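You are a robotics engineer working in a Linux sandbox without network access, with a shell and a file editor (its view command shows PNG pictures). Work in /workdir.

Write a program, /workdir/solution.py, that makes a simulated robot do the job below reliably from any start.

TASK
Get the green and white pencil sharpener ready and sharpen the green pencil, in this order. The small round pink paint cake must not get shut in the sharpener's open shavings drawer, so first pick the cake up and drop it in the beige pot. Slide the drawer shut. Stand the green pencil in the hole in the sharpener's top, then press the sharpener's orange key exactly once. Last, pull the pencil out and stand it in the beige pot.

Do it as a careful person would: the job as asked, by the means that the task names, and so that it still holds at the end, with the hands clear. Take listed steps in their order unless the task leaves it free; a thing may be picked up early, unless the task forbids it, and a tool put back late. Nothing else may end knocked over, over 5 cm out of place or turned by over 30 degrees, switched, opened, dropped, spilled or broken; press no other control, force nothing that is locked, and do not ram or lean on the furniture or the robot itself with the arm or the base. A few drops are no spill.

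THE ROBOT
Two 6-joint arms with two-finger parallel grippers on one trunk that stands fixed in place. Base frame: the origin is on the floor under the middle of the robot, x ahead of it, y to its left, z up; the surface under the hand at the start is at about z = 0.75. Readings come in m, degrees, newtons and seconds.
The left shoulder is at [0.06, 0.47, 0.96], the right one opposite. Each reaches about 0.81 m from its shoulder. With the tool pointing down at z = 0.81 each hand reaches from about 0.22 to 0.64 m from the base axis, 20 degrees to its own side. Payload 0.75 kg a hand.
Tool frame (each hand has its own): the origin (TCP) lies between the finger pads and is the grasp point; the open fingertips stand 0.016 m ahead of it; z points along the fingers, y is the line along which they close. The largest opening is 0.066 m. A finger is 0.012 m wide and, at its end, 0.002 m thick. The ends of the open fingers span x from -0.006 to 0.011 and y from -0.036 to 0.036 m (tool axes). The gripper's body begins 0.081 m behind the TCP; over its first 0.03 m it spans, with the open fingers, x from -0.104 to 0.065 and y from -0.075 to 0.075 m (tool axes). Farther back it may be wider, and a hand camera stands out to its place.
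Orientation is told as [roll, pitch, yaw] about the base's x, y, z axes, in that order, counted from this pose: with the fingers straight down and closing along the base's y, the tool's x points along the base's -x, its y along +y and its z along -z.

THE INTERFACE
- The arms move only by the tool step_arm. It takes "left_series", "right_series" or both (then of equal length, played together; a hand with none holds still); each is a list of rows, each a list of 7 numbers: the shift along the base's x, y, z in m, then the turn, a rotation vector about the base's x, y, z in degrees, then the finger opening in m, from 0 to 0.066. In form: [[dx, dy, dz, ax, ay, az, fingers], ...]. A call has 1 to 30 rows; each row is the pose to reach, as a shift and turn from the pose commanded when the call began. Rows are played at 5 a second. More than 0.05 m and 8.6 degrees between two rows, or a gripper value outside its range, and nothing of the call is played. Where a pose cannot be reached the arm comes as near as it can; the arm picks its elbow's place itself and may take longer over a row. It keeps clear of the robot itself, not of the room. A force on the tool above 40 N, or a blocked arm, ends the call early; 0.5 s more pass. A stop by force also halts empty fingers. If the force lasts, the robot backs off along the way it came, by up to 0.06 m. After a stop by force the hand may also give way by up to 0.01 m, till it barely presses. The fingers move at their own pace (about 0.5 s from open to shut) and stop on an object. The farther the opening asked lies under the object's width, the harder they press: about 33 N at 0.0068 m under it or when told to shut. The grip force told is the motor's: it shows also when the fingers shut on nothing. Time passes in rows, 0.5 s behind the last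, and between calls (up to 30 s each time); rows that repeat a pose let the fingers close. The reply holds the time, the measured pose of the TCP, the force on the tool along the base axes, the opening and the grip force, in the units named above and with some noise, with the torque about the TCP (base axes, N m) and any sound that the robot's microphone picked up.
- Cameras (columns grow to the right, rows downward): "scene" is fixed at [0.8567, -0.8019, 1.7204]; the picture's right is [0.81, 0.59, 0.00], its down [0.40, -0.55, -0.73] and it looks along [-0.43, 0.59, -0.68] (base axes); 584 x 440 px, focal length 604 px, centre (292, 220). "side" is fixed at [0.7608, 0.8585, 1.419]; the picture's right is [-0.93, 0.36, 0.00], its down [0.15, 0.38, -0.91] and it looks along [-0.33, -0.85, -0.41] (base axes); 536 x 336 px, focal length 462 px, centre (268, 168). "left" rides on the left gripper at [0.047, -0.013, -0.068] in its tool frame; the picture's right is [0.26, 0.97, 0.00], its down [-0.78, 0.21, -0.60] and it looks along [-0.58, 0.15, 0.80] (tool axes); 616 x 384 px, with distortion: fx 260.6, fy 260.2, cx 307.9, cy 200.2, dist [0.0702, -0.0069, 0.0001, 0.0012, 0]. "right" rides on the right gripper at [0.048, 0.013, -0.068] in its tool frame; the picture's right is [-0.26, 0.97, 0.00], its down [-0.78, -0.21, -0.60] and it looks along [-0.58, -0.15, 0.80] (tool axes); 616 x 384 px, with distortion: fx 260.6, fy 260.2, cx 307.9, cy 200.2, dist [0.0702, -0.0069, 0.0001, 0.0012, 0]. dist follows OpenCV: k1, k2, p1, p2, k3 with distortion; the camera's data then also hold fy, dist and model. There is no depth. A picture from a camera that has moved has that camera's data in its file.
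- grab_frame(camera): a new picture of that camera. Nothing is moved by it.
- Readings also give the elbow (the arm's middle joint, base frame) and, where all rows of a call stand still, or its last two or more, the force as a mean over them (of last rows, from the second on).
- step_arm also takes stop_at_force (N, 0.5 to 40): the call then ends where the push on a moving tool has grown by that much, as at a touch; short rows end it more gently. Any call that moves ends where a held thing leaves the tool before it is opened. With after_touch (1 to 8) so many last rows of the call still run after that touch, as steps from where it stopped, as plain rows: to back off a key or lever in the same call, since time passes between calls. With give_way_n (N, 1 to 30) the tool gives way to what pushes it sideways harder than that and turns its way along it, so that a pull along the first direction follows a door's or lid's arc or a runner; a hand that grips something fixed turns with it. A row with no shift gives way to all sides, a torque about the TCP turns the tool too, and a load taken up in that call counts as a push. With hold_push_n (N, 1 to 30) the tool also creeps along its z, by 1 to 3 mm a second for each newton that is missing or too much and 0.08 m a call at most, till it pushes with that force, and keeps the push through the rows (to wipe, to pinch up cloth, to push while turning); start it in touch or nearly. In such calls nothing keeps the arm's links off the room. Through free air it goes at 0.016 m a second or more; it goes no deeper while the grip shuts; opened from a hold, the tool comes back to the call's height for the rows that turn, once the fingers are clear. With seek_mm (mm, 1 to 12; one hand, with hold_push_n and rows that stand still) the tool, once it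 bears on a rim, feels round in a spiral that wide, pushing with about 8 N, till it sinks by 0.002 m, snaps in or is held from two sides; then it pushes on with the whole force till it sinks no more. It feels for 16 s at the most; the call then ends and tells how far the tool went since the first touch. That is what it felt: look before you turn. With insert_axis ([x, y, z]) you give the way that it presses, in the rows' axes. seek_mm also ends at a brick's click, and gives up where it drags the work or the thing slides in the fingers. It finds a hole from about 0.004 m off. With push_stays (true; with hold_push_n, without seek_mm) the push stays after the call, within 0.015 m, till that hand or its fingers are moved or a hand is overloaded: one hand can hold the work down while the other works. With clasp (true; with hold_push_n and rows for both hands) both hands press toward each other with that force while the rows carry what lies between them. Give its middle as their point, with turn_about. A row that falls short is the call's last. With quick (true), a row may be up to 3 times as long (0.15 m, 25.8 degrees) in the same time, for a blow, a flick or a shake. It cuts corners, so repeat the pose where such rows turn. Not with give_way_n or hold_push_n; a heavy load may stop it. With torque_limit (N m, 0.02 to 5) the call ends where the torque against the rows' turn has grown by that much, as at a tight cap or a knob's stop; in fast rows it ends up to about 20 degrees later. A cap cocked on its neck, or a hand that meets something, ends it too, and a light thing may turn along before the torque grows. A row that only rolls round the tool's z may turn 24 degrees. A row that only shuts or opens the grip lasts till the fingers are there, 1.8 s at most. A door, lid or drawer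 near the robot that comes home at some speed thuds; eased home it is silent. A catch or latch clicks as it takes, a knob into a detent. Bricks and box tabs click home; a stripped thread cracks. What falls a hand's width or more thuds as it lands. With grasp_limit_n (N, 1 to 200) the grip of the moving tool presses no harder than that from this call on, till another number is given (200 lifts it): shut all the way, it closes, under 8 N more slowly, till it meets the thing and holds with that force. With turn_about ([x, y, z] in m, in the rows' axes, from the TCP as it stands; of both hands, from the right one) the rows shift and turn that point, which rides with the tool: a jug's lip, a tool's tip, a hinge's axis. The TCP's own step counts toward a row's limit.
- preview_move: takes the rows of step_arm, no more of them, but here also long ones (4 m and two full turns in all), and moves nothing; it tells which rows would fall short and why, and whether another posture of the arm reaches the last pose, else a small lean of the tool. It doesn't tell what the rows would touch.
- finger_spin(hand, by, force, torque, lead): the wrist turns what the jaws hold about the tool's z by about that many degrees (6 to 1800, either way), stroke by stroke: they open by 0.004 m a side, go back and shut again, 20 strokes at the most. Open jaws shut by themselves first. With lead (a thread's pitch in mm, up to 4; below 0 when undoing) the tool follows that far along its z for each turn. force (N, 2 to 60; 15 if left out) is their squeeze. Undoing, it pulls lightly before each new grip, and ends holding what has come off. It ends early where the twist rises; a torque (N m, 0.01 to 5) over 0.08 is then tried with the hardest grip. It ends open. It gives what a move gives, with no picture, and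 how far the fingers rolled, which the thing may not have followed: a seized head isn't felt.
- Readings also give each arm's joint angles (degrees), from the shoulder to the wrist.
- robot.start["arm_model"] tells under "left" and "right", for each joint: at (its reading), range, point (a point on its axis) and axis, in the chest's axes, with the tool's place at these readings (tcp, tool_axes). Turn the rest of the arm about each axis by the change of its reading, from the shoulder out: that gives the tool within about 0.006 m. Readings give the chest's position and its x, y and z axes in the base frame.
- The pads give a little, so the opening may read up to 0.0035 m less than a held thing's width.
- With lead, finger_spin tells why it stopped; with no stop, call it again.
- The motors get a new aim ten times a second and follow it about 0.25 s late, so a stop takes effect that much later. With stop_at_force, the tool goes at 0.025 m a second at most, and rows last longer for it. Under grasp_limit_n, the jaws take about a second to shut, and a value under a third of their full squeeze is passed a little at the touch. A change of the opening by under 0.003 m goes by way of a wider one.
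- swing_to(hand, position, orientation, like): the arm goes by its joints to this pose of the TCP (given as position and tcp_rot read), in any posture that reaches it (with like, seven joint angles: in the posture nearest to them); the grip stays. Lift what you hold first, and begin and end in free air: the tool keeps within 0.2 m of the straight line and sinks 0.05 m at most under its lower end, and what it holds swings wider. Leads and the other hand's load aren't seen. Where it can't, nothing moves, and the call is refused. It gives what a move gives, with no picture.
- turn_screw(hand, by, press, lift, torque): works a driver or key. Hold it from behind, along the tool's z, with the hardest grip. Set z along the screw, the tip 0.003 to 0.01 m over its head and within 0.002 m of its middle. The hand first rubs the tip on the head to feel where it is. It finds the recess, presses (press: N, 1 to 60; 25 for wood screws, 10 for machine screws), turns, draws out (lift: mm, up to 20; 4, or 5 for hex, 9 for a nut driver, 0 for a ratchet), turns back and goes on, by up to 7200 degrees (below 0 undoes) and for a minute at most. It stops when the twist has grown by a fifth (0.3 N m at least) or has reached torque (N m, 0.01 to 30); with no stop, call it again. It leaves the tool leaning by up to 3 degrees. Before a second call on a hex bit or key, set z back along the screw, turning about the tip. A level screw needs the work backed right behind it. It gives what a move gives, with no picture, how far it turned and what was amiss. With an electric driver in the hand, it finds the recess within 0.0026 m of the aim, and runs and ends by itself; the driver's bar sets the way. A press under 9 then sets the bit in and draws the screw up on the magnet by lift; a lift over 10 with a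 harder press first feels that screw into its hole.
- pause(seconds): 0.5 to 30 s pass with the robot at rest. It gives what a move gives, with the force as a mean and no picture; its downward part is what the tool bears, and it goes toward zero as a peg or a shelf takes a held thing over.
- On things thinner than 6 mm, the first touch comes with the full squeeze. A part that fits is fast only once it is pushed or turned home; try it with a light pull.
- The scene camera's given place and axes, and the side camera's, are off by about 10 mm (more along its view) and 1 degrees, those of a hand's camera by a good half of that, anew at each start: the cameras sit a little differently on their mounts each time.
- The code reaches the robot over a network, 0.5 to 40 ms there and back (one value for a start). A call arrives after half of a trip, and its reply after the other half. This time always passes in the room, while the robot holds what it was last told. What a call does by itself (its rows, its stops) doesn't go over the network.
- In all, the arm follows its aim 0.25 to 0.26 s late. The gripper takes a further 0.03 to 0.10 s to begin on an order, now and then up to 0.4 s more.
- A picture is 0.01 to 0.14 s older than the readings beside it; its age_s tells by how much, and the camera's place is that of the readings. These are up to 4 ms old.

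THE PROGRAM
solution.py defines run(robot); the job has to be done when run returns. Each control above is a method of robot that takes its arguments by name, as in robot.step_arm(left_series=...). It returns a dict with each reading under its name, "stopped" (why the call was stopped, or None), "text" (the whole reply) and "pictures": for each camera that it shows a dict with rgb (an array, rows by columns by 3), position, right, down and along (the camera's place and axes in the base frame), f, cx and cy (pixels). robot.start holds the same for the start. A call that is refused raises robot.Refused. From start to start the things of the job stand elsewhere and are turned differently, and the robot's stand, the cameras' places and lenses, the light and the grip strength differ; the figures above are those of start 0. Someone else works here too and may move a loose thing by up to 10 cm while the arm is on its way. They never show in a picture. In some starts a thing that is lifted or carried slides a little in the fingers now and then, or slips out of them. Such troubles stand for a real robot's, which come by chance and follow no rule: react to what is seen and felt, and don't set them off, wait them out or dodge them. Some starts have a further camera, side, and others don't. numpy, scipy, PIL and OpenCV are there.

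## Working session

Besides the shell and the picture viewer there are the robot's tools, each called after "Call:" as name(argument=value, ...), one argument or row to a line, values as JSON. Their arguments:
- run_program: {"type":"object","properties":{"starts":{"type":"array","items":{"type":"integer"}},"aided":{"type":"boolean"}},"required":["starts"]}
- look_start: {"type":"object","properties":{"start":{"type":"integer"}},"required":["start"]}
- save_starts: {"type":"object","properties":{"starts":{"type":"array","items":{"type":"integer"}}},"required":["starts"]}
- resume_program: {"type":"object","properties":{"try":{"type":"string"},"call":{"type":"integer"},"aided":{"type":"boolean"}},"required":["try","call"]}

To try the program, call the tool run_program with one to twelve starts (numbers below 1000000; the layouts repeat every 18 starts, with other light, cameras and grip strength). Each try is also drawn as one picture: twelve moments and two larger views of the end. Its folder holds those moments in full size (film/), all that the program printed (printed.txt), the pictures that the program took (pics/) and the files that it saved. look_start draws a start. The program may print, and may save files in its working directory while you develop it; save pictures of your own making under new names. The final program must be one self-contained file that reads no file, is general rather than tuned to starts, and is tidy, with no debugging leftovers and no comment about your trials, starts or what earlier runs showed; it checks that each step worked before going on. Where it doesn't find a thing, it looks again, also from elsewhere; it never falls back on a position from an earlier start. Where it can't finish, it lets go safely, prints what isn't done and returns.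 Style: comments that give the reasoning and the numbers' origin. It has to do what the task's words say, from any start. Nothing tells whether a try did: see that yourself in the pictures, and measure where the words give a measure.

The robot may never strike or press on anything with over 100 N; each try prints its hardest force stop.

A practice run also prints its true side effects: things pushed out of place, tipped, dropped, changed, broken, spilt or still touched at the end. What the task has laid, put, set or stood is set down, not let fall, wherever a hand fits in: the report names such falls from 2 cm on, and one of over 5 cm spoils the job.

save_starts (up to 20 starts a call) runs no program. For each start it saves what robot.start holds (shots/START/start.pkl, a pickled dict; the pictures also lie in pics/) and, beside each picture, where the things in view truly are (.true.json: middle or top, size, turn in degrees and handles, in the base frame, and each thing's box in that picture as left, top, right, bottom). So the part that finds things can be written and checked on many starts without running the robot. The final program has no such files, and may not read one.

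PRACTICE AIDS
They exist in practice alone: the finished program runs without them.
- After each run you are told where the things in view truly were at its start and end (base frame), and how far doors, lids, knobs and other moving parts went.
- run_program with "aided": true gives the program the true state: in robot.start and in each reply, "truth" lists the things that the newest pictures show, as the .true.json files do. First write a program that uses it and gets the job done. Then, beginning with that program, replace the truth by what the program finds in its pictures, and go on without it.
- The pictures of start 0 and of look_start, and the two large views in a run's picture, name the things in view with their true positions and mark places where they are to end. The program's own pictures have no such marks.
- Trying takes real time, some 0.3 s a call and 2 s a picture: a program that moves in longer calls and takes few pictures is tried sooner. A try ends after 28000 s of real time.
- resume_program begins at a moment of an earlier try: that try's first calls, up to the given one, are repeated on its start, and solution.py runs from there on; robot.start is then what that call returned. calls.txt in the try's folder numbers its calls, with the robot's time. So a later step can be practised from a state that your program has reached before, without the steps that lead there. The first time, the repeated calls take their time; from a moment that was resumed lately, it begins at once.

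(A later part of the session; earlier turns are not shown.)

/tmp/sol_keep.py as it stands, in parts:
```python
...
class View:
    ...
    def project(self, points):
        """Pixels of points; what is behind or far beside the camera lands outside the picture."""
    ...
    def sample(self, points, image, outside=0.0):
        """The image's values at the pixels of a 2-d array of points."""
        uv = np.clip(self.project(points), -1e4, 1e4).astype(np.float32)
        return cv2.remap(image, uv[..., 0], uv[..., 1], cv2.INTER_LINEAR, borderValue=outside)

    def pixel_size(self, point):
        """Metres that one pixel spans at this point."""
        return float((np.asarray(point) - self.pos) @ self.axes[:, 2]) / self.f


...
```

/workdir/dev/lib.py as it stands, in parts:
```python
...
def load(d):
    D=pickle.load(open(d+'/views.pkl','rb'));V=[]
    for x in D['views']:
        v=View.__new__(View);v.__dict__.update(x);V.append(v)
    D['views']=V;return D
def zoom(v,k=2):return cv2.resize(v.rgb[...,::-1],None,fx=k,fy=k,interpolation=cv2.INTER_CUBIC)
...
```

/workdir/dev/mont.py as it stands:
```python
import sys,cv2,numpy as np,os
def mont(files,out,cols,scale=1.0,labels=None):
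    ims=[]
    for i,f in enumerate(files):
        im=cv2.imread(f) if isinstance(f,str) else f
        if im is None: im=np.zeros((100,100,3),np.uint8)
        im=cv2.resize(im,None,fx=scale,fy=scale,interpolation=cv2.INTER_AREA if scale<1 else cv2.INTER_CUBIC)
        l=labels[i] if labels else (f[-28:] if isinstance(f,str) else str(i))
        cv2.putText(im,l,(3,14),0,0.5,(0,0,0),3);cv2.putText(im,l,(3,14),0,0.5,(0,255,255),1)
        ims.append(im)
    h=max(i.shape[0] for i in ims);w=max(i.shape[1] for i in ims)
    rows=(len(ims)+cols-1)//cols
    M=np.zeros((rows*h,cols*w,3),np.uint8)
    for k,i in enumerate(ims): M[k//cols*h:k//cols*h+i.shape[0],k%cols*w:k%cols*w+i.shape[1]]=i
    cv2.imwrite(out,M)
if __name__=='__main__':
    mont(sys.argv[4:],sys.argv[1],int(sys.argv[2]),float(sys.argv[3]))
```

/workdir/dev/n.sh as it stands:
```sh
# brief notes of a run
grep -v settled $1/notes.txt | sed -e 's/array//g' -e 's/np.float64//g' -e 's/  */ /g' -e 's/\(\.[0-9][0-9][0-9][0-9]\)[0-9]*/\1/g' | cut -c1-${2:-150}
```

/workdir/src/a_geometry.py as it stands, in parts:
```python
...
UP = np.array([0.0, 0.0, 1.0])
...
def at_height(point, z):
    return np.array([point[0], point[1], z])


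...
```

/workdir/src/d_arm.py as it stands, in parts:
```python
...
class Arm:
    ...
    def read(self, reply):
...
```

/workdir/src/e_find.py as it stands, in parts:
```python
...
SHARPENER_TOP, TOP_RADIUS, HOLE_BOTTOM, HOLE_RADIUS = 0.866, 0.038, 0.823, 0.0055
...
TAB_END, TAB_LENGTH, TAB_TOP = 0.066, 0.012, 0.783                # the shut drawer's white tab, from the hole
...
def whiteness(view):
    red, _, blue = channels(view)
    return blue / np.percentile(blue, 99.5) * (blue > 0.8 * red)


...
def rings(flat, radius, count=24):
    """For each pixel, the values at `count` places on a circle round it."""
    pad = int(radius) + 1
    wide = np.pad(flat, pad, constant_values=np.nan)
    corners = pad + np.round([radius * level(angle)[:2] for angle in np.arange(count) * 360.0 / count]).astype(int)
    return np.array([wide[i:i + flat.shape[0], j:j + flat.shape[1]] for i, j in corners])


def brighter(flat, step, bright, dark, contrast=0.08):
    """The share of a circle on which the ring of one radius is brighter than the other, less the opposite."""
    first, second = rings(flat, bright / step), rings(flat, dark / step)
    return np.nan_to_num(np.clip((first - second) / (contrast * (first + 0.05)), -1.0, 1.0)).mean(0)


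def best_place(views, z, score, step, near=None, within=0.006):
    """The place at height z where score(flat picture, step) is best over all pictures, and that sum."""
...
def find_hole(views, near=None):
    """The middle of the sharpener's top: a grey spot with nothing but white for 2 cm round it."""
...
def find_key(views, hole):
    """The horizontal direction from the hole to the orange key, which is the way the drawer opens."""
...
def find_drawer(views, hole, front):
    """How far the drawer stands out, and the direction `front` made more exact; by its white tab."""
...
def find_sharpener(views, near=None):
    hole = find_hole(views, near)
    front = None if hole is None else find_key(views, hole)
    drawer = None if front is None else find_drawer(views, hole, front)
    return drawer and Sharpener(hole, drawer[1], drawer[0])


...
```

Call:
run_program(
  starts=[100,101,102,103,104,105,106,107,108,109,110,111],
)

```text
start 100: the program ran to its end; ended at 512 s after 219 calls; force stops 0; side effects: none; picture: runs/021_start100/film.png
truly, at the start (base frame, m): rose paint cake middle [0.615, 0.133, 0.756], turned 156.0 degrees; brush pot middle [0.248, -0.059, 0.8], turned 112.0 degrees; shavings drawer middle [0.54, 0.028, 0.772], slid to 0.054 (shut 0.0, open 0.055); coloured pencil middle [0.39, -0.015, 0.753], turned 96.0 degrees; sharpener hole top [0.614, 0.03, 0.823], turned -89.0 degrees; sharpener key middle [0.586, 0.029, 0.867], slid to -0.0 (shut 0.0, open 0.003); eraser middle [0.3, 0.1, 0.756], turned -90.0 degrees; ink pad middle [0.449, -0.215, 0.756], turned -90.0 degrees; rubber stamp middle [0.45, -0.31, 0.789], turned -78.0 degrees; ink pad lid middle [0.521, -0.215, 0.753], turned to 180.0 degrees (shut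 0.0, open 180.0); embosser lever middle [0.649, -0.09, 0.846], turned to -24.0 degrees (shut -24.0, open 1.0); electric pencil sharpener middle [0.614, 0.03, 0.808], turned -89.0 degrees; card embosser middle [0.65, -0.09, 0.775], turned -90.0 degrees; dryer switch middle [0.59, -0.4, 0.805], slid to 0.0 (shut 0.0, open 0.01); craft dryer middle [0.555, -0.4, 0.776], turned 180.0 degrees
truly, at the end (base frame, m): rose paint cake middle [0.254, -0.047, 0.762], turned 96.0 degrees; brush pot middle [0.247, -0.058, 0.8], turned 112.0 degrees; shavings drawer middle [0.594, 0.029, 0.772], slid to 0.0 (shut 0.0, open 0.055); coloured pencil middle [0.261, -0.057, 0.826], turned 178.0 degrees; sharpener hole top [0.614, 0.03, 0.823], turned -89.0 degrees; sharpener key middle [0.586, 0.029, 0.867], slid to -0.0 (shut 0.0, open 0.003); rubber stamp middle [0.45, -0.31, 0.789], turned -78.0 degrees; dryer switch middle [0.59, -0.4, 0.805], slid to 0.0 (shut 0.0, open 0.01); blank watercolour card middle [0.51, -0.503, 0.75], turned -83.0 degrees; craft dryer middle [0.555, -0.4, 0.776], turned 180.0 degrees; ink pad middle [0.449, -0.215, 0.756], turned -90.0 degrees; blank watercolour card middle [0.498, -0.625, 0.75], turned -93.0 degrees
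truly, parts that move: shavings drawer slides from 0 (shut) to 55 (open) mm: 54 at the start, -0 to 54 on the way, 0 at the end; sharpener key slides from 0 (shut) to 3 (open) mm: -0 at the start, -0 to 3 on the way, -0 at the end; ink pad lid turns from 0 (shut) to 180 (open) degrees: 180 at the start, 180 to 180 on the way, 180 at the end; embosser lever turns from -24 (shut) to 1 (open) degrees: -24 at the start, -24 to -24 on the way, -24 at the end; dryer switch slides from 0 (shut) to 10 (open) mm: 0 at the start, 0 to 0 on the way, 0 at the end
setback: the drawer is not seen to be shut
done

start 101: the program ran to its end; ended at 420 s after 188 calls; force stops 0; side effects: none; picture: runs/021_start101/film.png
truly, at the start (base frame, m): rose paint cake middle [0.467, -0.033, 0.756], turned 157.0 degrees; brush pot middle [0.316, -0.183, 0.8], turned 176.0 degrees; shavings drawer middle [0.54, 0.028, 0.772], slid to 0.054 (shut 0.0, open 0.055); coloured pencil middle [0.408, 0.041, 0.753], turned 26.0 degrees; sharpener hole top [0.614, 0.03, 0.823], turned -89.0 degrees; sharpener key middle [0.586, 0.029, 0.867], slid to -0.0 (shut 0.0, open 0.003); eraser middle [0.3, 0.1, 0.756], turned -90.0 degrees; ink pad middle [0.449, -0.215, 0.756], turned -90.0 degrees; rubber stamp middle [0.45, -0.31, 0.789], turned -78.0 degrees; ink pad lid middle [0.521, -0.215, 0.753], turned to 180.0 degrees (shut 0.0, open 180.0); embosser lever middle [0.649, -0.09, 0.846], turned to -24.0 degrees (shut -24.0, open 1.0); electric pencil sharpener middle [0.614, 0.03, 0.808], turned -89.0 degrees; dryer switch middle [0.59, -0.4, 0.805], slid to 0.0 (shut 0.0, open 0.01); craft dryer middle [0.555, -0.4, 0.776], turned 180.0 degrees; card embosser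 middle [0.65, -0.09, 0.775], turned -90.0 degrees
truly, at the end (base frame, m): rose paint cake middle [0.317, -0.179, 0.762], turned 157.0 degrees; brush pot middle [0.316, -0.183, 0.8], turned 176.0 degrees; shavings drawer middle [0.594, 0.029, 0.772], slid to 0.0 (shut 0.0, open 0.055); coloured pencil middle [0.313, -0.169, 0.826], turned -86.0 degrees; sharpener hole top [0.614, 0.03, 0.823], turned -89.0 degrees; sharpener key middle [0.586, 0.029, 0.867], slid to -0.0 (shut 0.0, open 0.003); rubber stamp middle [0.45, -0.31, 0.789], turned -78.0 degrees; dryer switch middle [0.59, -0.4, 0.805], slid to 0.0 (shut 0.0, open 0.01); blank watercolour card middle [0.51, -0.503, 0.75], turned -83.0 degrees; craft dryer middle [0.555, -0.4, 0.776], turned 180.0 degrees; ink pad middle [0.449, -0.215, 0.756], turned -90.0 degrees
truly, parts that move: shavings drawer slides from 0 (shut) to 55 (open) mm: 54 at the start, -0 to 54 on the way, 0 at the end; sharpener key slides from 0 (shut) to 3 (open) mm: -0 at the start, -0 to 3 on the way, -0 at the end; ink pad lid turns from 0 (shut) to 180 (open) degrees: 180 at the start, 180 to 180 on the way, 180 at the end; embosser lever turns from -24 (shut) to 1 (open) degrees: -24 at the start, -24 to -24 on the way, -24 at the end; dryer switch slides from 0 (shut) to 10 (open) mm: 0 at the start, 0 to 0 on the way, 0 at the end
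done

start 102: the program ran to its end; ended at 402 s after 186 calls; force stops 0; side effects: none; picture: runs/021_start102/film.png
truly, at the start (base frame, m): rose paint cake middle [0.506, -0.142, 0.756], turned 147.0 degrees; brush pot middle [0.311, -0.205, 0.8], turned -111.0 degrees; shavings drawer middle [0.59, -0.072, 0.772], slid to 0.054 (shut 0.0, open 0.055); coloured pencil middle [0.486, -0.119, 0.753], turned 78.0 degrees; sharpener hole top [0.664, -0.07, 0.823], turned -89.0 degrees; sharpener key middle [0.636, -0.071, 0.867], slid to -0.0 (shut 0.0, open 0.003); eraser middle [0.35, 0.0, 0.756], turned -90.0 degrees; ink pad middle [0.499, -0.315, 0.756], turned -90.0 degrees; rubber stamp middle [0.5, -0.41, 0.789], turned -78.0 degrees; ink pad lid middle [0.571, -0.315, 0.753], turned to 180.0 degrees (shut 0.0, open 180.0); electric pencil sharpener middle [0.664, -0.07, 0.808], turned -89.0 degrees; embosser lever middle [0.699, -0.19, 0.846], turned to -24.0 degrees (shut -24.0, open 1.0)
truly, at the end (base frame, m): rose paint cake middle [0.314, -0.203, 0.762], turned 146.0 degrees; brush pot middle [0.311, -0.205, 0.8], turned -111.0 degrees; shavings drawer middle [0.644, -0.071, 0.772], slid to 0.0 (shut 0.0, open 0.055); coloured pencil middle [0.319, -0.194, 0.826], turned -132.0 degrees; sharpener hole top [0.664, -0.07, 0.823], turned -89.0 degrees; sharpener key middle [0.636, -0.071, 0.867], slid to -0.0 (shut 0.0, open 0.003); rubber stamp middle [0.5, -0.41, 0.789], turned -78.0 degrees; ink pad middle [0.499, -0.315, 0.756], turned -90.0 degrees
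truly, parts that move: shavings drawer slides from 0 (shut) to 55 (open) mm: 54 at the start, -0 to 54 on the way, 0 at the end; sharpener key slides from 0 (shut) to 3 (open) mm: -0 at the start, -0 to 3 on the way, -0 at the end; ink pad lid turns from 0 (shut) to 180 (open) degrees: 180 at the start, 180 to 180 on the way, 180 at the end; embosser lever turns from -24 (shut) to 1 (open) degrees: -24 at the start, -24 to -24 on the way, -24 at the end; dryer switch slides from 0 (shut) to 10 (open) mm: 0 at the start, 0 to 0 on the way, 0 at the end
done

start 103: the program ran to its end; ended at 643 s after 281 calls; force stops 0; side effects: none; picture: runs/021_start103/film.png
truly, at the start (base frame, m): rose paint cake middle [0.47, -0.056, 0.756], turned -167.0 degrees; brush pot middle [0.259, -0.101, 0.8], turned 26.0 degrees; shavings drawer middle [0.54, -0.021, 0.772], slid to 0.0541 (shut 0.0, open 0.055); coloured pencil middle [0.441, 0.023, 0.753], turned 147.0 degrees; sharpener hole top [0.613, -0.02, 0.823], turned -89.0 degrees; sharpener key middle [0.585, -0.02, 0.867], slid to -0.0 (shut 0.0, open 0.003); eraser middle [0.3, 0.05, 0.756], turned -90.0 degrees; electric pencil sharpener middle [0.613, -0.02, 0.808], turned -89.0 degrees; ink pad middle [0.449, -0.265, 0.756], turned -90.0 degrees; rubber stamp middle [0.45, -0.36, 0.789], turned -78.0 degrees; embosser lever middle [0.649, -0.14, 0.846], turned to -24.0 degrees (shut -24.0, open 1.0); ink pad lid middle [0.521, -0.265, 0.753], turned to 180.0 degrees (shut 0.0, open 180.0)
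truly, at the end (base frame, m): rose paint cake middle [0.258, -0.103, 0.762], turned -158.0 degrees; brush pot middle [0.259, -0.101, 0.8], turned 26.0 degrees; shavings drawer middle [0.594, -0.02, 0.772], slid to 0.0 (shut 0.0, open 0.055); coloured pencil middle [0.248, -0.11, 0.826], turned 40.0 degrees; sharpener hole top [0.613, -0.02, 0.823], turned -89.0 degrees; sharpener key middle [0.585, -0.02, 0.867], slid to -0.0 (shut 0.0, open 0.003); rubber stamp middle [0.45, -0.36, 0.789], turned -78.0 degrees; ink pad middle [0.449, -0.265, 0.756], turned -90.0 degrees; dryer switch middle [0.59, -0.45, 0.805], slid to 0.0 (shut 0.0, open 0.01); craft dryer middle [0.555, -0.45, 0.776], turned 180.0 degrees; blank watercolour card middle [0.51, -0.553, 0.75], turned -83.0 degrees; ink pad lid middle [0.521, -0.265, 0.753], turned to 180.0 degrees (shut 0.0, open 180.0)
truly, parts that move: shavings drawer slides from 0 (shut) to 55 (open) mm: 54.1 at the start, -0 to 54.1 on the way, 0 at the end; sharpener key slides from 0 (shut) to 3 (open) mm: -0 at the start, -0 to 3 on the way, -0 at the end; embosser lever turns from -24 (shut) to 1 (open) degrees: -24 at the start, -24 to -24 on the way, -24 at the end; ink pad lid turns from 0 (shut) to 180 (open) degrees: 180 at the start, 180 to 180 on the way, 180 at the end; dryer switch slides from 0 (shut) to 10 (open) mm: 0 at the start, 0 to 0 on the way, 0 at the end
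setback: the fingers do not hold it
setback: the fingers do not hold it
done

start 104: the program ran to its end; ended at 499 s after 221 calls; force stops 0; side effects: none; picture: runs/021_start104/film.png
truly, at the start (base frame, m): rose paint cake middle [0.458, -0.109, 0.756], turned 145.0 degrees; brush pot middle [0.289, -0.072, 0.8], turned 74.0 degrees; shavings drawer middle [0.54, -0.022, 0.772], slid to 0.054 (shut 0.0, open 0.055); coloured pencil middle [0.405, 0.06, 0.753], turned 137.0 degrees; sharpener hole top [0.614, -0.02, 0.823], turned -89.0 degrees; sharpener key middle [0.586, -0.021, 0.867], slid to -0.0 (shut 0.0, open 0.003); eraser middle [0.3, 0.05, 0.756], turned -90.0 degrees; ink pad middle [0.449, -0.265, 0.756], turned -90.0 degrees; electric pencil sharpener middle [0.614, -0.02, 0.808], turned -89.0 degrees; rubber stamp middle [0.45, -0.36, 0.789], turned -78.0 degrees; ink pad lid middle [0.521, -0.265, 0.753], turned to 180.0 degrees (shut 0.0, open 180.0); embosser lever middle [0.649, -0.14, 0.846], turned to -24.0 degrees (shut -24.0, open 1.0)
truly, at the end (base frame, m): rose paint cake middle [0.28, -0.066, 0.762], turned 139.0 degrees; brush pot middle [0.289, -0.072, 0.8], turned 74.0 degrees; shavings drawer middle [0.594, -0.021, 0.772], slid to 0.0 (shut 0.0, open 0.055); coloured pencil middle [0.286, -0.059, 0.826], turned -75.0 degrees; sharpener hole top [0.614, -0.02, 0.823], turned -89.0 degrees; sharpener key middle [0.586, -0.021, 0.867], slid to -0.0 (shut 0.0, open 0.003); rubber stamp middle [0.45, -0.36, 0.789], turned -78.0 degrees; ink pad middle [0.449, -0.265, 0.756], turned -90.0 degrees; dryer switch middle [0.59, -0.45, 0.805], slid to 0.0 (shut 0.0, open 0.01); craft dryer middle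 [0.555, -0.45, 0.776], turned 180.0 degrees; blank watercolour card middle [0.51, -0.553, 0.75], turned -83.0 degrees; ink pad lid middle [0.521, -0.265, 0.753], turned to 180.0 degrees (shut 0.0, open 180.0)
truly, parts that move: shavings drawer slides from 0 (shut) to 55 (open) mm: 54 at the start, -0 to 54 on the way, 0 at the end; sharpener key slides from 0 (shut) to 3 (open) mm: -0 at the start, -0 to 3 on the way, -0 at the end; ink pad lid turns from 0 (shut) to 180 (open) degrees: 180 at the start, 180 to 180 on the way, 180 at the end; embosser lever turns from -24 (shut) to 1 (open) degrees: -24 at the start, -24 to -24 on the way, -24 at the end; dryer switch slides from 0 (shut) to 10 (open) mm: 0 at the start, 0 to 0 on the way, 0 at the end
setback: it is no longer where it was
done

start 105: the program ran to its end; ended at 416 s after 197 calls; force stops 0; side effects: none; picture: runs/021_start105/film.png
truly, at the start (base frame, m): rose paint cake middle [0.449, 0.067, 0.756], turned -2.0 degrees; brush pot middle [0.3, -0.213, 0.8], turned 80.0 degrees; shavings drawer middle [0.54, -0.022, 0.772], slid to 0.054 (shut 0.0, open 0.055); coloured pencil middle [0.392, -0.062, 0.753], turned 141.0 degrees; sharpener hole top [0.614, -0.02, 0.823], turned -89.0 degrees; sharpener key middle [0.586, -0.021, 0.867], slid to -0.0 (shut 0.0, open 0.003); eraser middle [0.3, 0.05, 0.756], turned -90.0 degrees; ink pad middle [0.449, -0.265, 0.756], turned -90.0 degrees; rubber stamp middle [0.45, -0.36, 0.789], turned -78.0 degrees; ink pad lid middle [0.521, -0.265, 0.753], turned to 180.0 degrees (shut 0.0, open 180.0); electric pencil sharpener middle [0.614, -0.02, 0.808], turned -89.0 degrees; embosser lever middle [0.649, -0.14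, 0.846], turned to -24.0 degrees (shut -24.0, open 1.0); card embosser middle [0.65, -0.14, 0.775], turned -90.0 degrees
truly, at the end (base frame, m): rose paint cake middle [0.288, -0.213, 0.762], turned 97.0 degrees; brush pot middle [0.3, -0.213, 0.8], turned 80.0 degrees; shavings drawer middle [0.594, -0.021, 0.772], slid to 0.0 (shut 0.0, open 0.055); coloured pencil middle [0.293, -0.201, 0.826], turned -48.0 degrees; sharpener hole top [0.614, -0.02, 0.823], turned -89.0 degrees; sharpener key middle [0.586, -0.021, 0.867], slid to -0.0 (shut 0.0, open 0.003); rubber stamp middle [0.45, -0.36, 0.789], turned -78.0 degrees; ink pad middle [0.449, -0.265, 0.756], turned -90.0 degrees; dryer switch middle [0.59, -0.45, 0.805], slid to 0.0 (shut 0.0, open 0.01); craft dryer middle [0.555, -0.45, 0.776], turned 180.0 degrees; blank watercolour card middle [0.51, -0.553, 0.75], turned -83.0 degrees; ink pad lid middle [0.521, -0.265, 0.753], turned to 180.0 degrees (shut 0.0, open 180.0)
truly, parts that move: shavings drawer slides from 0 (shut) to 55 (open) mm: 54 at the start, 0 to 54 on the way, 0 at the end; sharpener key slides from 0 (shut) to 3 (open) mm: -0 at the start, -0 to 3 on the way, -0 at the end; ink pad lid turns from 0 (shut) to 180 (open) degrees: 180 at the start, 180 to 180 on the way, 180 at the end; embosser lever turns from -24 (shut) to 1 (open) degrees: -24 at the start, -24 to -24 on the way, -24 at the end; dryer switch slides from 0 (shut) to 10 (open) mm: 0 at the start, 0 to 0 on the way, 0 at the end
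done

start 106: the program ran to its end; ended at 423 s after 193 calls; force stops 0; side effects: none; picture: runs/021_start106/film.png
truly, at the start (base frame, m): rose paint cake middle [0.467, 0.012, 0.756], turned -27.0 degrees; brush pot middle [0.241, -0.08, 0.8], turned -151.0 degrees; shavings drawer middle [0.54, -0.022, 0.772], slid to 0.054 (shut 0.0, open 0.055); coloured pencil middle [0.369, -0.157, 0.753], turned -103.0 degrees; sharpener hole top [0.614, -0.02, 0.823], turned -89.0 degrees; sharpener key middle [0.586, -0.021, 0.867], slid to -0.0 (shut 0.0, open 0.003); eraser middle [0.3, 0.05, 0.756], turned -90.0 degrees; ink pad middle [0.449, -0.265, 0.756], turned -90.0 degrees; rubber stamp middle [0.45, -0.36, 0.789], turned -78.0 degrees; ink pad lid middle [0.521, -0.265, 0.753], turned to 180.0 degrees (shut 0.0, open 180.0); embosser lever middle [0.649, -0.14, 0.846], turned to -24.0 degrees (shut -24.0, open 1.0); electric pencil sharpener middle [0.614, -0.02, 0.808], turned -89.0 degrees; card embosser middle [0.65, -0.14, 0.775], turned -90.0 degrees
truly, at the end (base frame, m): rose paint cake middle [0.231, -0.079, 0.762], turned -36.0 degrees; brush pot middle [0.241, -0.08, 0.8], turned -151.0 degrees; shavings drawer middle [0.594, -0.021, 0.772], slid to 0.0 (shut 0.0, open 0.055); coloured pencil middle [0.232, -0.07, 0.826], turned -48.0 degrees; sharpener hole top [0.614, -0.02, 0.823], turned -89.0 degrees; sharpener key middle [0.586, -0.021, 0.867], slid to -0.0 (shut 0.0, open 0.003); rubber stamp middle [0.45, -0.36, 0.789], turned -78.0 degrees; ink pad middle [0.449, -0.265, 0.756], turned -90.0 degrees; dryer switch middle [0.59, -0.45, 0.805], slid to 0.0 (shut 0.0, open 0.01); craft dryer middle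 [0.555, -0.45, 0.776], turned 180.0 degrees; blank watercolour card middle [0.51, -0.553, 0.75], turned -83.0 degrees; ink pad lid middle [0.521, -0.265, 0.753], turned to 180.0 degrees (shut 0.0, open 180.0)
truly, parts that move: shavings drawer slides from 0 (shut) to 55 (open) mm: 54 at the start, 0 to 54 on the way, 0 at the end; sharpener key slides from 0 (shut) to 3 (open) mm: -0 at the start, -0 to 3 on the way, -0 at the end; ink pad lid turns from 0 (shut) to 180 (open) degrees: 180 at the start, 180 to 180 on the way, 180 at the end; embosser lever turns from -24 (shut) to 1 (open) degrees: -24 at the start, -24 to -24 on the way, -24 at the end; dryer switch slides from 0 (shut) to 10 (open) mm: 0 at the start, 0 to 0 on the way, 0 at the end
done

start 107: the program ran to its end; ended at 578 s after 223 calls; force stops 0; side effects: none; picture: runs/021_start107/film.png
truly, at the start (base frame, m): rose paint cake middle [0.485, 0.086, 0.756], turned 69.0 degrees; brush pot middle [0.259, -0.208, 0.8], turned -107.0 degrees; shavings drawer middle [0.54, -0.022, 0.772], slid to 0.054 (shut 0.0, open 0.055); coloured pencil middle [0.403, 0.011, 0.753], turned 124.0 degrees; sharpener hole top [0.614, -0.02, 0.823], turned -89.0 degrees; sharpener key middle [0.586, -0.021, 0.867], slid to -0.0 (shut 0.0, open 0.003); eraser middle [0.3, 0.05, 0.756], turned -90.0 degrees; ink pad middle [0.449, -0.265, 0.756], turned -90.0 degrees; electric pencil sharpener middle [0.614, -0.02, 0.808], turned -89.0 degrees; rubber stamp middle [0.45, -0.36, 0.789], turned -78.0 degrees; ink pad lid middle [0.521, -0.265, 0.753], turned to 180.0 degrees (shut 0.0, open 180.0); embosser lever middle [0.649, -0.14, 0.846], turned to -24.0 degrees (shut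 -24.0, open 1.0); card embosser middle [0.65, -0.14, 0.775], turned -90.0 degrees
truly, at the end (base frame, m): rose paint cake middle [0.252, -0.216, 0.762], turned 76.0 degrees; brush pot middle [0.259, -0.208, 0.8], turned -107.0 degrees; shavings drawer middle [0.54, -0.022, 0.772], slid to 0.054 (shut 0.0, open 0.055); coloured pencil middle [0.403, 0.011, 0.753], turned 124.0 degrees; sharpener hole top [0.614, -0.02, 0.823], turned -89.0 degrees; sharpener key middle [0.586, -0.021, 0.867], slid to -0.0 (shut 0.0, open 0.003); rubber stamp middle [0.45, -0.36, 0.789], turned -78.0 degrees; ink pad middle [0.449, -0.265, 0.756], turned -90.0 degrees; dryer switch middle [0.59, -0.45, 0.805], slid to 0.0 (shut 0.0, open 0.01); craft dryer middle [0.555, -0.45, 0.776], turned 180.0 degrees; blank watercolour card middle [0.51, -0.553, 0.75], turned -83.0 degrees; ink pad lid middle [0.521, -0.265, 0.753], turned to 180.0 degrees (shut 0.0, open 180.0)
truly, parts that move: shavings drawer slides from 0 (shut) to 55 (open) mm: 54 at the start, 54 to 54 on the way, 54 at the end; sharpener key slides from 0 (shut) to 3 (open) mm: -0 at the start, -0 to -0 on the way, -0 at the end; ink pad lid turns from 0 (shut) to 180 (open) degrees: 180 at the start, 180 to 180 on the way, 180 at the end; embosser lever turns from -24 (shut) to 1 (open) degrees: -24 at the start, -24 to -24 on the way, -24 at the end; dryer switch slides from 0 (shut) to 10 (open) mm: 0 at the start, 0 to 0 on the way, 0 at the end
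setback: it is no longer where it was
setback: the sharpener is no longer where it was
setback: the sharpener is no longer where it was
setback: the sharpener is no longer where it was
setback: the sharpener is no longer where it was
not done: shut the drawer; stand the pencil in the hole; press the key; stand the pencil in the pot

start 108: the program ran to its end; ended at 521 s after 232 calls; force stops 0; side effects: none; picture: runs/021_start108/film.png
truly, at the start (base frame, m): rose paint cake middle [0.511, 0.027, 0.756], turned -112.0 degrees; brush pot middle [0.226, -0.261, 0.8], turned -38.0 degrees; shavings drawer middle [0.54, -0.072, 0.772], slid to 0.054 (shut 0.0, open 0.055); coloured pencil middle [0.388, -0.186, 0.753], turned 16.0 degrees; sharpener hole top [0.614, -0.07, 0.823], turned -89.0 degrees; sharpener key middle [0.586, -0.071, 0.867], slid to -0.0 (shut 0.0, open 0.003); eraser middle [0.3, 0.0, 0.756], turned -90.0 degrees; ink pad middle [0.449, -0.315, 0.756], turned -90.0 degrees; rubber stamp middle [0.45, -0.41, 0.789], turned -78.0 degrees; ink pad lid middle [0.521, -0.315, 0.753], turned to 180.0 degrees (shut 0.0, open 180.0); electric pencil sharpener middle [0.614, -0.07, 0.808], turned -89.0 degrees; embosser lever middle [0.649, -0.19, 0.846], turned to -24.0 degrees (shut -24.0, open 1.0)
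truly, at the end (base frame, m): rose paint cake middle [0.235, -0.269, 0.762], turned -140.0 degrees; brush pot middle [0.226, -0.261, 0.8], turned -38.0 degrees; shavings drawer middle [0.594, -0.071, 0.772], slid to 0.0 (shut 0.0, open 0.055); coloured pencil middle [0.215, -0.27, 0.826], turned 42.0 degrees; sharpener key middle [0.586, -0.071, 0.867], slid to -0.0 (shut 0.0, open 0.003); rubber stamp middle [0.45, -0.41, 0.789], turned -78.0 degrees; ink pad middle [0.449, -0.315, 0.756], turned -90.0 degrees; dryer switch middle [0.59, -0.5, 0.805], slid to 0.0 (shut 0.0, open 0.01); ink pad lid middle [0.521, -0.315, 0.753], turned to 180.0 degrees (shut 0.0, open 180.0); craft dryer middle [0.555, -0.5, 0.776], turned 180.0 degrees; blank watercolour card middle [0.51, -0.603, 0.75], turned -83.0 degrees
truly, parts that move: shavings drawer slides from 0 (shut) to 55 (open) mm: 54 at the start, -0 to 54 on the way, 0 at the end; sharpener key slides from 0 (shut) to 3 (open) mm: -0 at the start, -0 to 3 on the way, -0 at the end; ink pad lid turns from 0 (shut) to 180 (open) degrees: 180 at the start, 180 to 180 on the way, 180 at the end; embosser lever turns from -24 (shut) to 1 (open) degrees: -24 at the start, -24 to -24 on the way, -24 at the end; dryer switch slides from 0 (shut) to 10 (open) mm: 0 at the start, 0 to 0 on the way, 0 at the end
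setback: it is no longer where it was
done

start 109: the program ran to its end; ended at 424 s after 201 calls; force stops 0; side effects: none; picture: runs/021_start109/film.png
truly, at the start (base frame, m): rose paint cake middle [0.498, 0.012, 0.756], turned 17.0 degrees; brush pot middle [0.294, -0.282, 0.8], turned -107.0 degrees; shavings drawer middle [0.54, -0.072, 0.772], slid to 0.054 (shut 0.0, open 0.055); coloured pencil middle [0.319, -0.138, 0.753], turned -24.0 degrees; sharpener hole top [0.614, -0.07, 0.823], turned -89.0 degrees; sharpener key middle [0.586, -0.071, 0.867], slid to -0.0 (shut 0.0, open 0.003); eraser middle [0.3, 0.0, 0.756], turned -90.0 degrees; ink pad middle [0.449, -0.315, 0.756], turned -90.0 degrees; rubber stamp middle [0.45, -0.41, 0.789], turned -78.0 degrees; ink pad lid middle [0.521, -0.315, 0.753], turned to 180.0 degrees (shut 0.0, open 180.0); electric pencil sharpener middle [0.614, -0.07, 0.808], turned -89.0 degrees; embosser lever middle [0.649, -0.19, 0.846], turned to -24.0 degrees (shut -24.0, open 1.0)
truly, at the end (base frame, m): rose paint cake middle [0.285, -0.273, 0.762], turned -23.0 degrees; brush pot middle [0.294, -0.282, 0.8], turned -107.0 degrees; shavings drawer middle [0.595, -0.071, 0.772], slid to 0.0 (shut 0.0, open 0.055); coloured pencil middle [0.284, -0.273, 0.826], turned -44.0 degrees; sharpener hole top [0.614, -0.07, 0.823], turned -89.0 degrees; sharpener key middle [0.586, -0.071, 0.867], slid to -0.0 (shut 0.0, open 0.003); rubber stamp middle [0.45, -0.41, 0.789], turned -78.0 degrees; ink pad middle [0.449, -0.315, 0.756], turned -90.0 degrees; dryer switch middle [0.59, -0.5, 0.805], slid to 0.0 (shut 0.0, open 0.01); ink pad lid middle [0.521, -0.315, 0.753], turned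 to 180.0 degrees (shut 0.0, open 180.0); craft dryer middle [0.555, -0.5, 0.776], turned 180.0 degrees; blank watercolour card middle [0.51, -0.603, 0.75], turned -83.0 degrees
truly, parts that move: shavings drawer slides from 0 (shut) to 55 (open) mm: 54 at the start, -0 to 54 on the way, 0 at the end; sharpener key slides from 0 (shut) to 3 (open) mm: -0 at the start, -0 to 3 on the way, -0 at the end; ink pad lid turns from 0 (shut) to 180 (open) degrees: 180 at the start, 180 to 180 on the way, 180 at the end; embosser lever turns from -24 (shut) to 1 (open) degrees: -24 at the start, -24 to -24 on the way, -24 at the end; dryer switch slides from 0 (shut) to 10 (open) mm: 0 at the start, 0 to 0 on the way, 0 at the end
done

start 110: the program ran to its end; ended at 436 s after 205 calls; force stops 0; side effects: none; picture: runs/021_start110/film.png
truly, at the start (base frame, m): rose paint cake middle [0.514, 0.015, 0.756], turned 35.0 degrees; brush pot middle [0.306, -0.232, 0.8], turned -80.0 degrees; shavings drawer middle [0.54, -0.072, 0.772], slid to 0.054 (shut 0.0, open 0.055); coloured pencil middle [0.417, 0.001, 0.753], turned 162.0 degrees; sharpener hole top [0.614, -0.07, 0.823], turned -89.0 degrees; sharpener key middle [0.586, -0.071, 0.867], slid to -0.0 (shut 0.0, open 0.003); eraser middle [0.3, 0.0, 0.756], turned -90.0 degrees; ink pad middle [0.449, -0.315, 0.756], turned -90.0 degrees; rubber stamp middle [0.45, -0.41, 0.789], turned -78.0 degrees; electric pencil sharpener middle [0.614, -0.07, 0.808], turned -89.0 degrees
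truly, at the end (base frame, m): rose paint cake middle [0.295, -0.229, 0.762], turned 18.0 degrees; brush pot middle [0.306, -0.232, 0.8], turned -80.0 degrees; shavings drawer middle [0.594, -0.071, 0.772], slid to 0.0 (shut 0.0, open 0.055); coloured pencil middle [0.306, -0.218, 0.826], turned -89.0 degrees; sharpener hole top [0.614, -0.07, 0.823], turned -89.0 degrees; sharpener key middle [0.586, -0.071, 0.867], slid to -0.0 (shut 0.0, open 0.003); rubber stamp middle [0.45, -0.41, 0.789], turned -78.0 degrees; ink pad middle [0.449, -0.315, 0.756], turned -90.0 degrees; dryer switch middle [0.59, -0.5, 0.805], slid to 0.0 (shut 0.0, open 0.01); ink pad lid middle [0.521, -0.315, 0.753], turned to 180.0 degrees (shut 0.0, open 180.0); craft dryer middle [0.555, -0.5, 0.776], turned 180.0 degrees; blank watercolour card middle [0.51, -0.603, 0.75], turned -83.0 degrees
truly, parts that move: shavings drawer slides from 0 (shut) to 55 (open) mm: 54 at the start, -0 to 54 on the way, 0 at the end; sharpener key slides from 0 (shut) to 3 (open) mm: -0 at the start, -0 to 3 on the way, -0 at the end; dryer switch slides from 0 (shut) to 10 (open) mm: 0 at the start, 0 to 0 on the way, 0 at the end; ink pad lid turns from 0 (shut) to 180 (open) degrees: 180 at the start, 180 to 180 on the way, 180 at the end; embosser lever turns from -24 (shut) to 1 (open) degrees: -24 at the start, -24 to -24 on the way, -24 at the end
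done

start 111: the program ran to its end; ended at 400 s after 190 calls; force stops 0; side effects: none; picture: runs/021_start111/film.png
truly, at the start (base frame, m): rose paint cake middle [0.415, -0.048, 0.756], turned 81.0 degrees; brush pot middle [0.242, -0.177, 0.8], turned -153.0 degrees; shavings drawer middle [0.54, -0.072, 0.772], slid to 0.054 (shut 0.0, open 0.055); coloured pencil middle [0.472, -0.063, 0.753], turned 74.0 degrees; sharpener hole top [0.614, -0.07, 0.823], turned -89.0 degrees; sharpener key middle [0.586, -0.071, 0.867], slid to -0.0 (shut 0.0, open 0.003); eraser middle [0.3, 0.0, 0.756], turned -90.0 degrees; ink pad middle [0.449, -0.315, 0.756], turned -90.0 degrees; rubber stamp middle [0.45, -0.41, 0.789], turned -78.0 degrees; ink pad lid middle [0.521, -0.315, 0.753], turned to 180.0 degrees (shut 0.0, open 180.0); electric pencil sharpener middle [0.614, -0.07, 0.808], turned -89.0 degrees; embosser lever middle [0.649, -0.19, 0.846], turned to -24.0 degrees (shut -24.0, open 1.0); card embosser middle [0.65, -0.19, 0.775], turned -90.0 degrees
truly, at the end (base frame, m): rose paint cake middle [0.24, -0.173, 0.762], turned 80.0 degrees; brush pot middle [0.242, -0.177, 0.8], turned -153.0 degrees; shavings drawer middle [0.594, -0.071, 0.772], slid to 0.0 (shut 0.0, open 0.055); coloured pencil middle [0.243, -0.163, 0.826], turned -91.0 degrees; sharpener hole top [0.614, -0.07, 0.823], turned -89.0 degrees; sharpener key middle [0.586, -0.071, 0.867], slid to -0.0 (shut 0.0, open 0.003); rubber stamp middle [0.45, -0.41, 0.789], turned -78.0 degrees; ink pad middle [0.449, -0.315, 0.756], turned -90.0 degrees; dryer switch middle [0.59, -0.5, 0.805], slid to 0.0 (shut 0.0, open 0.01); ink pad lid middle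 [0.521, -0.315, 0.753], turned to 180.0 degrees (shut 0.0, open 180.0); craft dryer middle [0.555, -0.5, 0.776], turned 180.0 degrees; blank watercolour card middle [0.51, -0.603, 0.75], turned -83.0 degrees
truly, parts that move: shavings drawer slides from 0 (shut) to 55 (open) mm: 54 at the start, -0 to 54 on the way, 0 at the end; sharpener key slides from 0 (shut) to 3 (open) mm: -0 at the start, -0 to 3 on the way, -0 at the end; ink pad lid turns from 0 (shut) to 180 (open) degrees: 180 at the start, 180 to 180 on the way, 180 at the end; embosser lever turns from -24 (shut) to 1 (open) degrees: -24 at the start, -24 to -24 on the way, -24 at the end; dryer switch slides from 0 (shut) to 10 (open) mm: 0 at the start, 0 to 0 on the way, 0 at the end
done
```

```bash
cd /workdir; sh dev/n.sh runs/021_start107 400 | sed -e 's/Pencil(tip.*//' | cut -c1-200 | head -24; echo; sh dev/n.sh runs/021_start103 400 | sed -e 's/Sharpener(hole=[^P]*//' | grep -B3 -A2 SETBACK | cut -c1-180; echo; sh dev/n.sh runs/021_start100 400 | sed -e 's/Pencil(tip.*//'| grep -B4 -A2 SETBACK | cut -c1-200
```

```text
88 v12 survey cake [0.486 0.0901 0.7612] pot [ 0.2606 -0.2021 0.85 ] Sharpener(hole=([ 0.6143, -0.0162, 0.866 ]), front=([-0.9995, -0.0328, 0. ]), drawer=(0.0555)) 
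88 v12 >> drop_cake
102 v12 approach ('l c3.9 t22 h-110', ([0.4876, 0.0944, 0.7683]))
109 v13 SETBACK it is no longer where it was
195 v25 survey cake [0.4271 0.0387 0.7608] pot [ 0.26 -0.2028 0.85 ] Sharpener(hole=([ 0.6143, -0.0162, 0.866 ]), front=([-0.9995, -0.0326, 0. ]), drawer=(0.0550)) 
195 v25 >> drop_cake
207 v25 approach ('r c1.6 t22 h49', ([0.4241, 0.0352, 0.7679]))
230 v26 took [0.1 0.2 1.7] w 39.9
232 v26 approach ('r c0.5 t0 h50', ([ 0.261 , -0.2014, 0.8653]))
238 v27 pot True [ 0.26 -0.2028 0.85 ]
249 v28 >> shut_drawer
250 v28 approach ('r c1.2 t29 h19', ([ 0.4684, -0.0185, 0.7801]))
256 v30 SETBACK the sharpener is no longer where it was
341 v42 survey cake None pot [ 0.2606 -0.2021 0.85 ] Sharpener(hole=([ 0.6143, -0.0162, 0.866 ]), front=([-0.9995, -0.0328, 0. ]), drawer=(0.0555)) 
341 v42 >> shut_drawer
354 v42 approach ('r c1.3 t29 h19', ([ 0.4679, -0.0185, 0.7801]))
361 v44 SETBACK the sharpener is no longer where it was
445 v56 survey cake None pot [ 0.2599 -0.2022 0.85 ] Sharpener(hole=([ 0.6143, -0.0162, 0.866 ]), front=([-0.9996, -0.0285, 0. ]), drawer=(0.0550)) 
445 v56 >> shut_drawer
457 v56 approach ('r c1.3 t29 h19', ([ 0.4684, -0.0179, 0.7801]))
464 v58 SETBACK the sharpener is no longer where it was
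547 v70 survey cake None pot [ 0.2599 -0.2028 0.85 ] Sharpener(hole=([ 0.6143, -0.0166, 0.866 ]), front=([-0.9996, -0.0276, 0. ]), drawer=(0.0550)) 
547 v70 >> shut_drawer
559 v70 approach ('r c1.3 t29 h19', ([ 0.4683, -0.0182, 0.7801]))

181 v19 sharpener 
181 v19 >> stand_pencil_in_hole
184 v19 approach ('r c3.1 t17 h21', ([ 0.4692, -0.0038, 0.7659]))
203 v20 SETBACK the fingers do not hold it
293 v32 survey cake None pot [ 0.2643 -0.1084 0.85 ] Pencil(tip=([0.3781, 0.0633, 0.7535]), along=([ 0.887 , -0.4618, 0.0023]))
293 v32 >> stand_pencil_in_hole
307 v32 approach ('r c4.2 t23 h36', ([0.4759, 0.0072, 0.766 ]))
329 v33 SETBACK the fingers do not hold it
417 v45 survey cake None pot [ 0.2636 -0.1084 0.85 ] Pencil(tip=([0.3795, 0.0653, 0.7537]), along=([ 0.9187, -0.3949, 0.0023]))
417 v45 >> stand_pencil_in_hole

130 v14 pot True [ 0.2509 -0.0536 0.85 ]
143 v15 >> shut_drawer
144 v15 approach ('l c1.3 t29 h-19', ([0.4749, 0.0237, 0.7821]))
161 v17 SOUND {'heard': 'click'}
183 v21 SETBACK the drawer is not seen to be shut
271 v33 survey cake None pot [ 0.2502 -0.0521 0.85 ] Sharpener(hole=([0.617 , 0.0344, 0.866 ]), front=([-0.9989, -0.0474, 0. ]), drawer=(0.0010)) 
271 v33 >> shut_drawer
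```

```bash
cd /workdir && cat > dev/t32.py <<'E'
exec(open('/workdir/dev/lib.py').read())
D=load('runs/021_start107');V=D['views'];h=np.array([0.6143,-0.0162,0.866])
D2=load('runs/021_start100');W=D2['views'];h2=np.array([0.617,0.0344,0.866])
def crop(v,h,r=60):
    uv=v.project(h).astype(int);im=zoom(v,1);s=max(int(0.075/v.pixel_size(h)),20)
    M=np.array([[1,0,s-uv[0]],[0,1,s-uv[1]]],np.float32);c=cv2.resize(cv2.warpAffine(im,M,(2*s,2*s)),(240,240),interpolation=cv2.INTER_CUBIC);return c
def spot(flat, step):
    white = np.minimum(*((rings(flat, radius / step) > 0.7).mean(0) for radius in (0.010, 0.018)))
    grey = brighter(flat, step, HOLE_RADIUS + 0.002, HOLE_RADIUS - 0.002)
    return grey * np.clip((white - 0.6) / 0.2, 0.0, 1.0)
for n,(vs,hh) in enumerate((([V[k] for k in(28,29,4,6,7)],h),([W[k] for k in(15,17,18,19,20)],h2))):
    for v in vs:print(v.cam,v.located,round(float(best_place([v],SHARPENER_TOP,spot,0.0015,hh,0.012)[1]),2),end=' | ')
    print()
print(find_hole(W[17:21],h2),find_sharpener(W[17:21],h2),find_key(W[17:21],h2),find_drawer(W[17:21],h2,np.array([-0.9989,-0.0474,0])))
cv2.imwrite('/tmp/a.png',np.vstack([np.hstack([crop(V[k],h) for k in(28,29,4,6,7)]),np.hstack([crop(W[k],h2) for k in(15,17,18,19,20)])]))
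E
python3 dev/t32.py
```

```text
right True 0.0 | scene True 1.0 | right True 0.0 | right True 0.0 | left True 1.0 | 
left True 0.0 | left True 0.0 | scene True 1.0 | left True 0.0 | left True 0.0 | 
[0.6172 0.0348 0.866 ] None [-0.9994 -0.0349  0.    ] None
```

View /tmp/a.png

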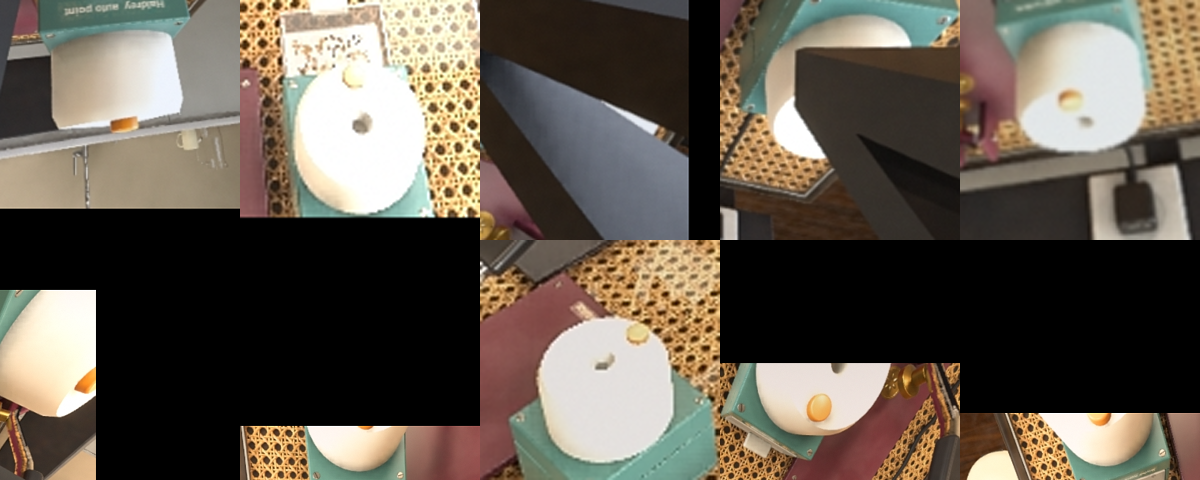

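```bash
cd /workdir && cat > dev/t33.py <<'E'
exec(open('/workdir/dev/lib.py').read())
V=load('runs/021_start107')['views'];h=np.array([0.6143,-0.0162,0.866])
print(V[28].pos,find_hole(V[28:30],h)-h,find_hole(V[29:30],h)-h)
W=load('runs/021_start100')['views'];h2=np.array([0.617,0.0344,0.866]);f=np.array([-0.9989,-0.0474,0])
X=load('runs/021_start103')['views']
ims=[]
for k in(17,18,19,20):
    v=W[k];g=at_height(h2,TAB_TOP)+np.arange(0.03,0.11,0.0004)[:,None,None]*f+np.arange(-0.04,0.04,0.0004)[:,None]*np.cross(UP,f)
    w=v.sample(g,whiteness(v));print(k,v.pos,round(float(np.median(w[65:85,75:125])),2),v.sample(g,v.rgb)[75,100],np.percentile(v.rgb[...,2],99.5))
    ims.append(cv2.resize(v.sample(g,v.rgb)[...,::-1],(308,308)))
cv2.imwrite('/tmp/a.png',np.vstack([np.hstack(ims),np.hstack([zoom(X[19],1),zoom(X[32],1)])]))
E
python3 dev/t33.py; awk '($1>=196 && $1<=204)||($1>=320 && $1<=330)' runs/021_start103/moves.txt | sed -e 's/  */ /g' -e 's/push [^F]*//' | cut -c1-170; grep -A0 "^\(19[6-9]\|20[0-3]\|32[0-9]\) .*settled" runs/021_start103/notes.txt;  sh dev/n.sh runs/021_start103 200 | grep -A3 "^4[23][0-9].*approach"; grep "^87" runs/021_start103/notes.txt | head -1 | sed -e 's/.*Pencil/Pencil/'
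```

```text
[ 0.3944 -0.0379  0.8697] [-0.0018  0.0061  0.    ] [-0.0018  0.0061  0.    ]
17 [0.5    0.0526 1.0027] 0.0 [213 195 164] 235.0
18 [0.8552 0.4689 1.4134] 0.6 [127 152 133] 221.0
19 [0.5391 0.0962 1.0002] 0.0 [195 177 150] 230.0
20 [0.4993 0.0179 1.0055] 0.0 [228 208 176] 239.0
196 r n1 want [-0.02 -0.01 0.44 0.31 -0.26 -0.2 ] err [ 0.02 -0.04 -0.35 0.24 0.2 0.12] F [2.3, 1.7, -0.8] w 21.5 []
197 r n1 want [-0.02 0.04 0.35 -0.24 -0.2 -0.12] err [ 0.02 0.07 -0.21 -0.11 -0.05 0.18] F [1.5, 3.0, -2.1] w 21.5 []
199 r n4 want [-0.21 1.89 -1.43 0.12 -0.3 -0.32] err [ 0.06 -0.34 -0.39 0.17 0.55 0.12] F [-12.4, -16.9, 0.5] w 21.5 []
201 r n1 want [-0.06 0.34 0.39 -0.17 -0.55 -0.12] err [ 0.08 -0.35 -0.22 0.05 0.28 0.11] F [5.9, 8.3, -0.8] w 21.5 []
202 r n1 want [-0.08 0.35 0.22 -0.05 -0.28 -0.11] err [ 0.05 -0.57 0.19 0.16 0.18 0.06] F [-11.6, -15.5, -0.1] w 21.5 []
320 r n1 want [ 0.11 -0.09 0.21 0.24 -0.28 -0.27] err [-0.02 0.02 0.11 0.26 0.01 -0.15] F [-5.6, -6.7, -2.3] w 22.5 []
322 r n1 want [ 0.02 -0.02 -0.11 -0.26 -0.01 0.15] err [ 0.05 0.1 -0.53 -0.35 0.08 0.33] F [8.8, 10.4, -2.6] w 22.5 []
323 r n1 want [-0.05 -0.1 0.53 0.35 -0.08 -0.33] err [-0.1 0.05 0.05 0.24 -0.19 -0.34] F [4.9, 4.6, -2.5] w 22.5 []
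325 r n3 want [-0.03 2.17 -2.25 -0.18 0.15 0.17] err [ 0.03 -0.74 0.33 0.05 0.03 -0.3 ] F [-12.6, -15.5, 0.9] w 22.5 []
326 r n1 want [-0.03 0.74 -0.33 -0.05 -0.03 0.3 ] err [ 0.02 -0.45 -0.11 0.03 0.3 0. ] F [-12.1, -15.9, 1.2] w 22.5 []
328 r n1 want [-0.02 0.45 0.11 -0.03 -0.3 -0. ] err [-0.02 -0.44 -0.12 0.05 0.3 -0.05] F [1.1, 1.0, 0.9] w 22.5 []
197 v20   settled r [0.7 0.8 0.5]
202 v20   settled r [-0.5  0.8  4.9]
--
323 v33   settled r [ 0.4 -0.2 -0.7]
328 v33   settled r [0.8 0.8 5.2]
429 v45 approach ('r c4.7 t23 h40', ([0.4813, 0.0165, 0.7661]))
449 v46 took [0.1 1.4 2.4] w 5.7
449 v46 held [-113.1 2.1 -5.3] [0.9843 0.0016 0.1764] tip [0.3795 0.0653 0.7537] hole [ 0.6176 -0.0289 0.866 ]
452 v46 approach ('r c1.1 t100 h22', ([ 0.6031, -0.0325, 0.9353]))
```

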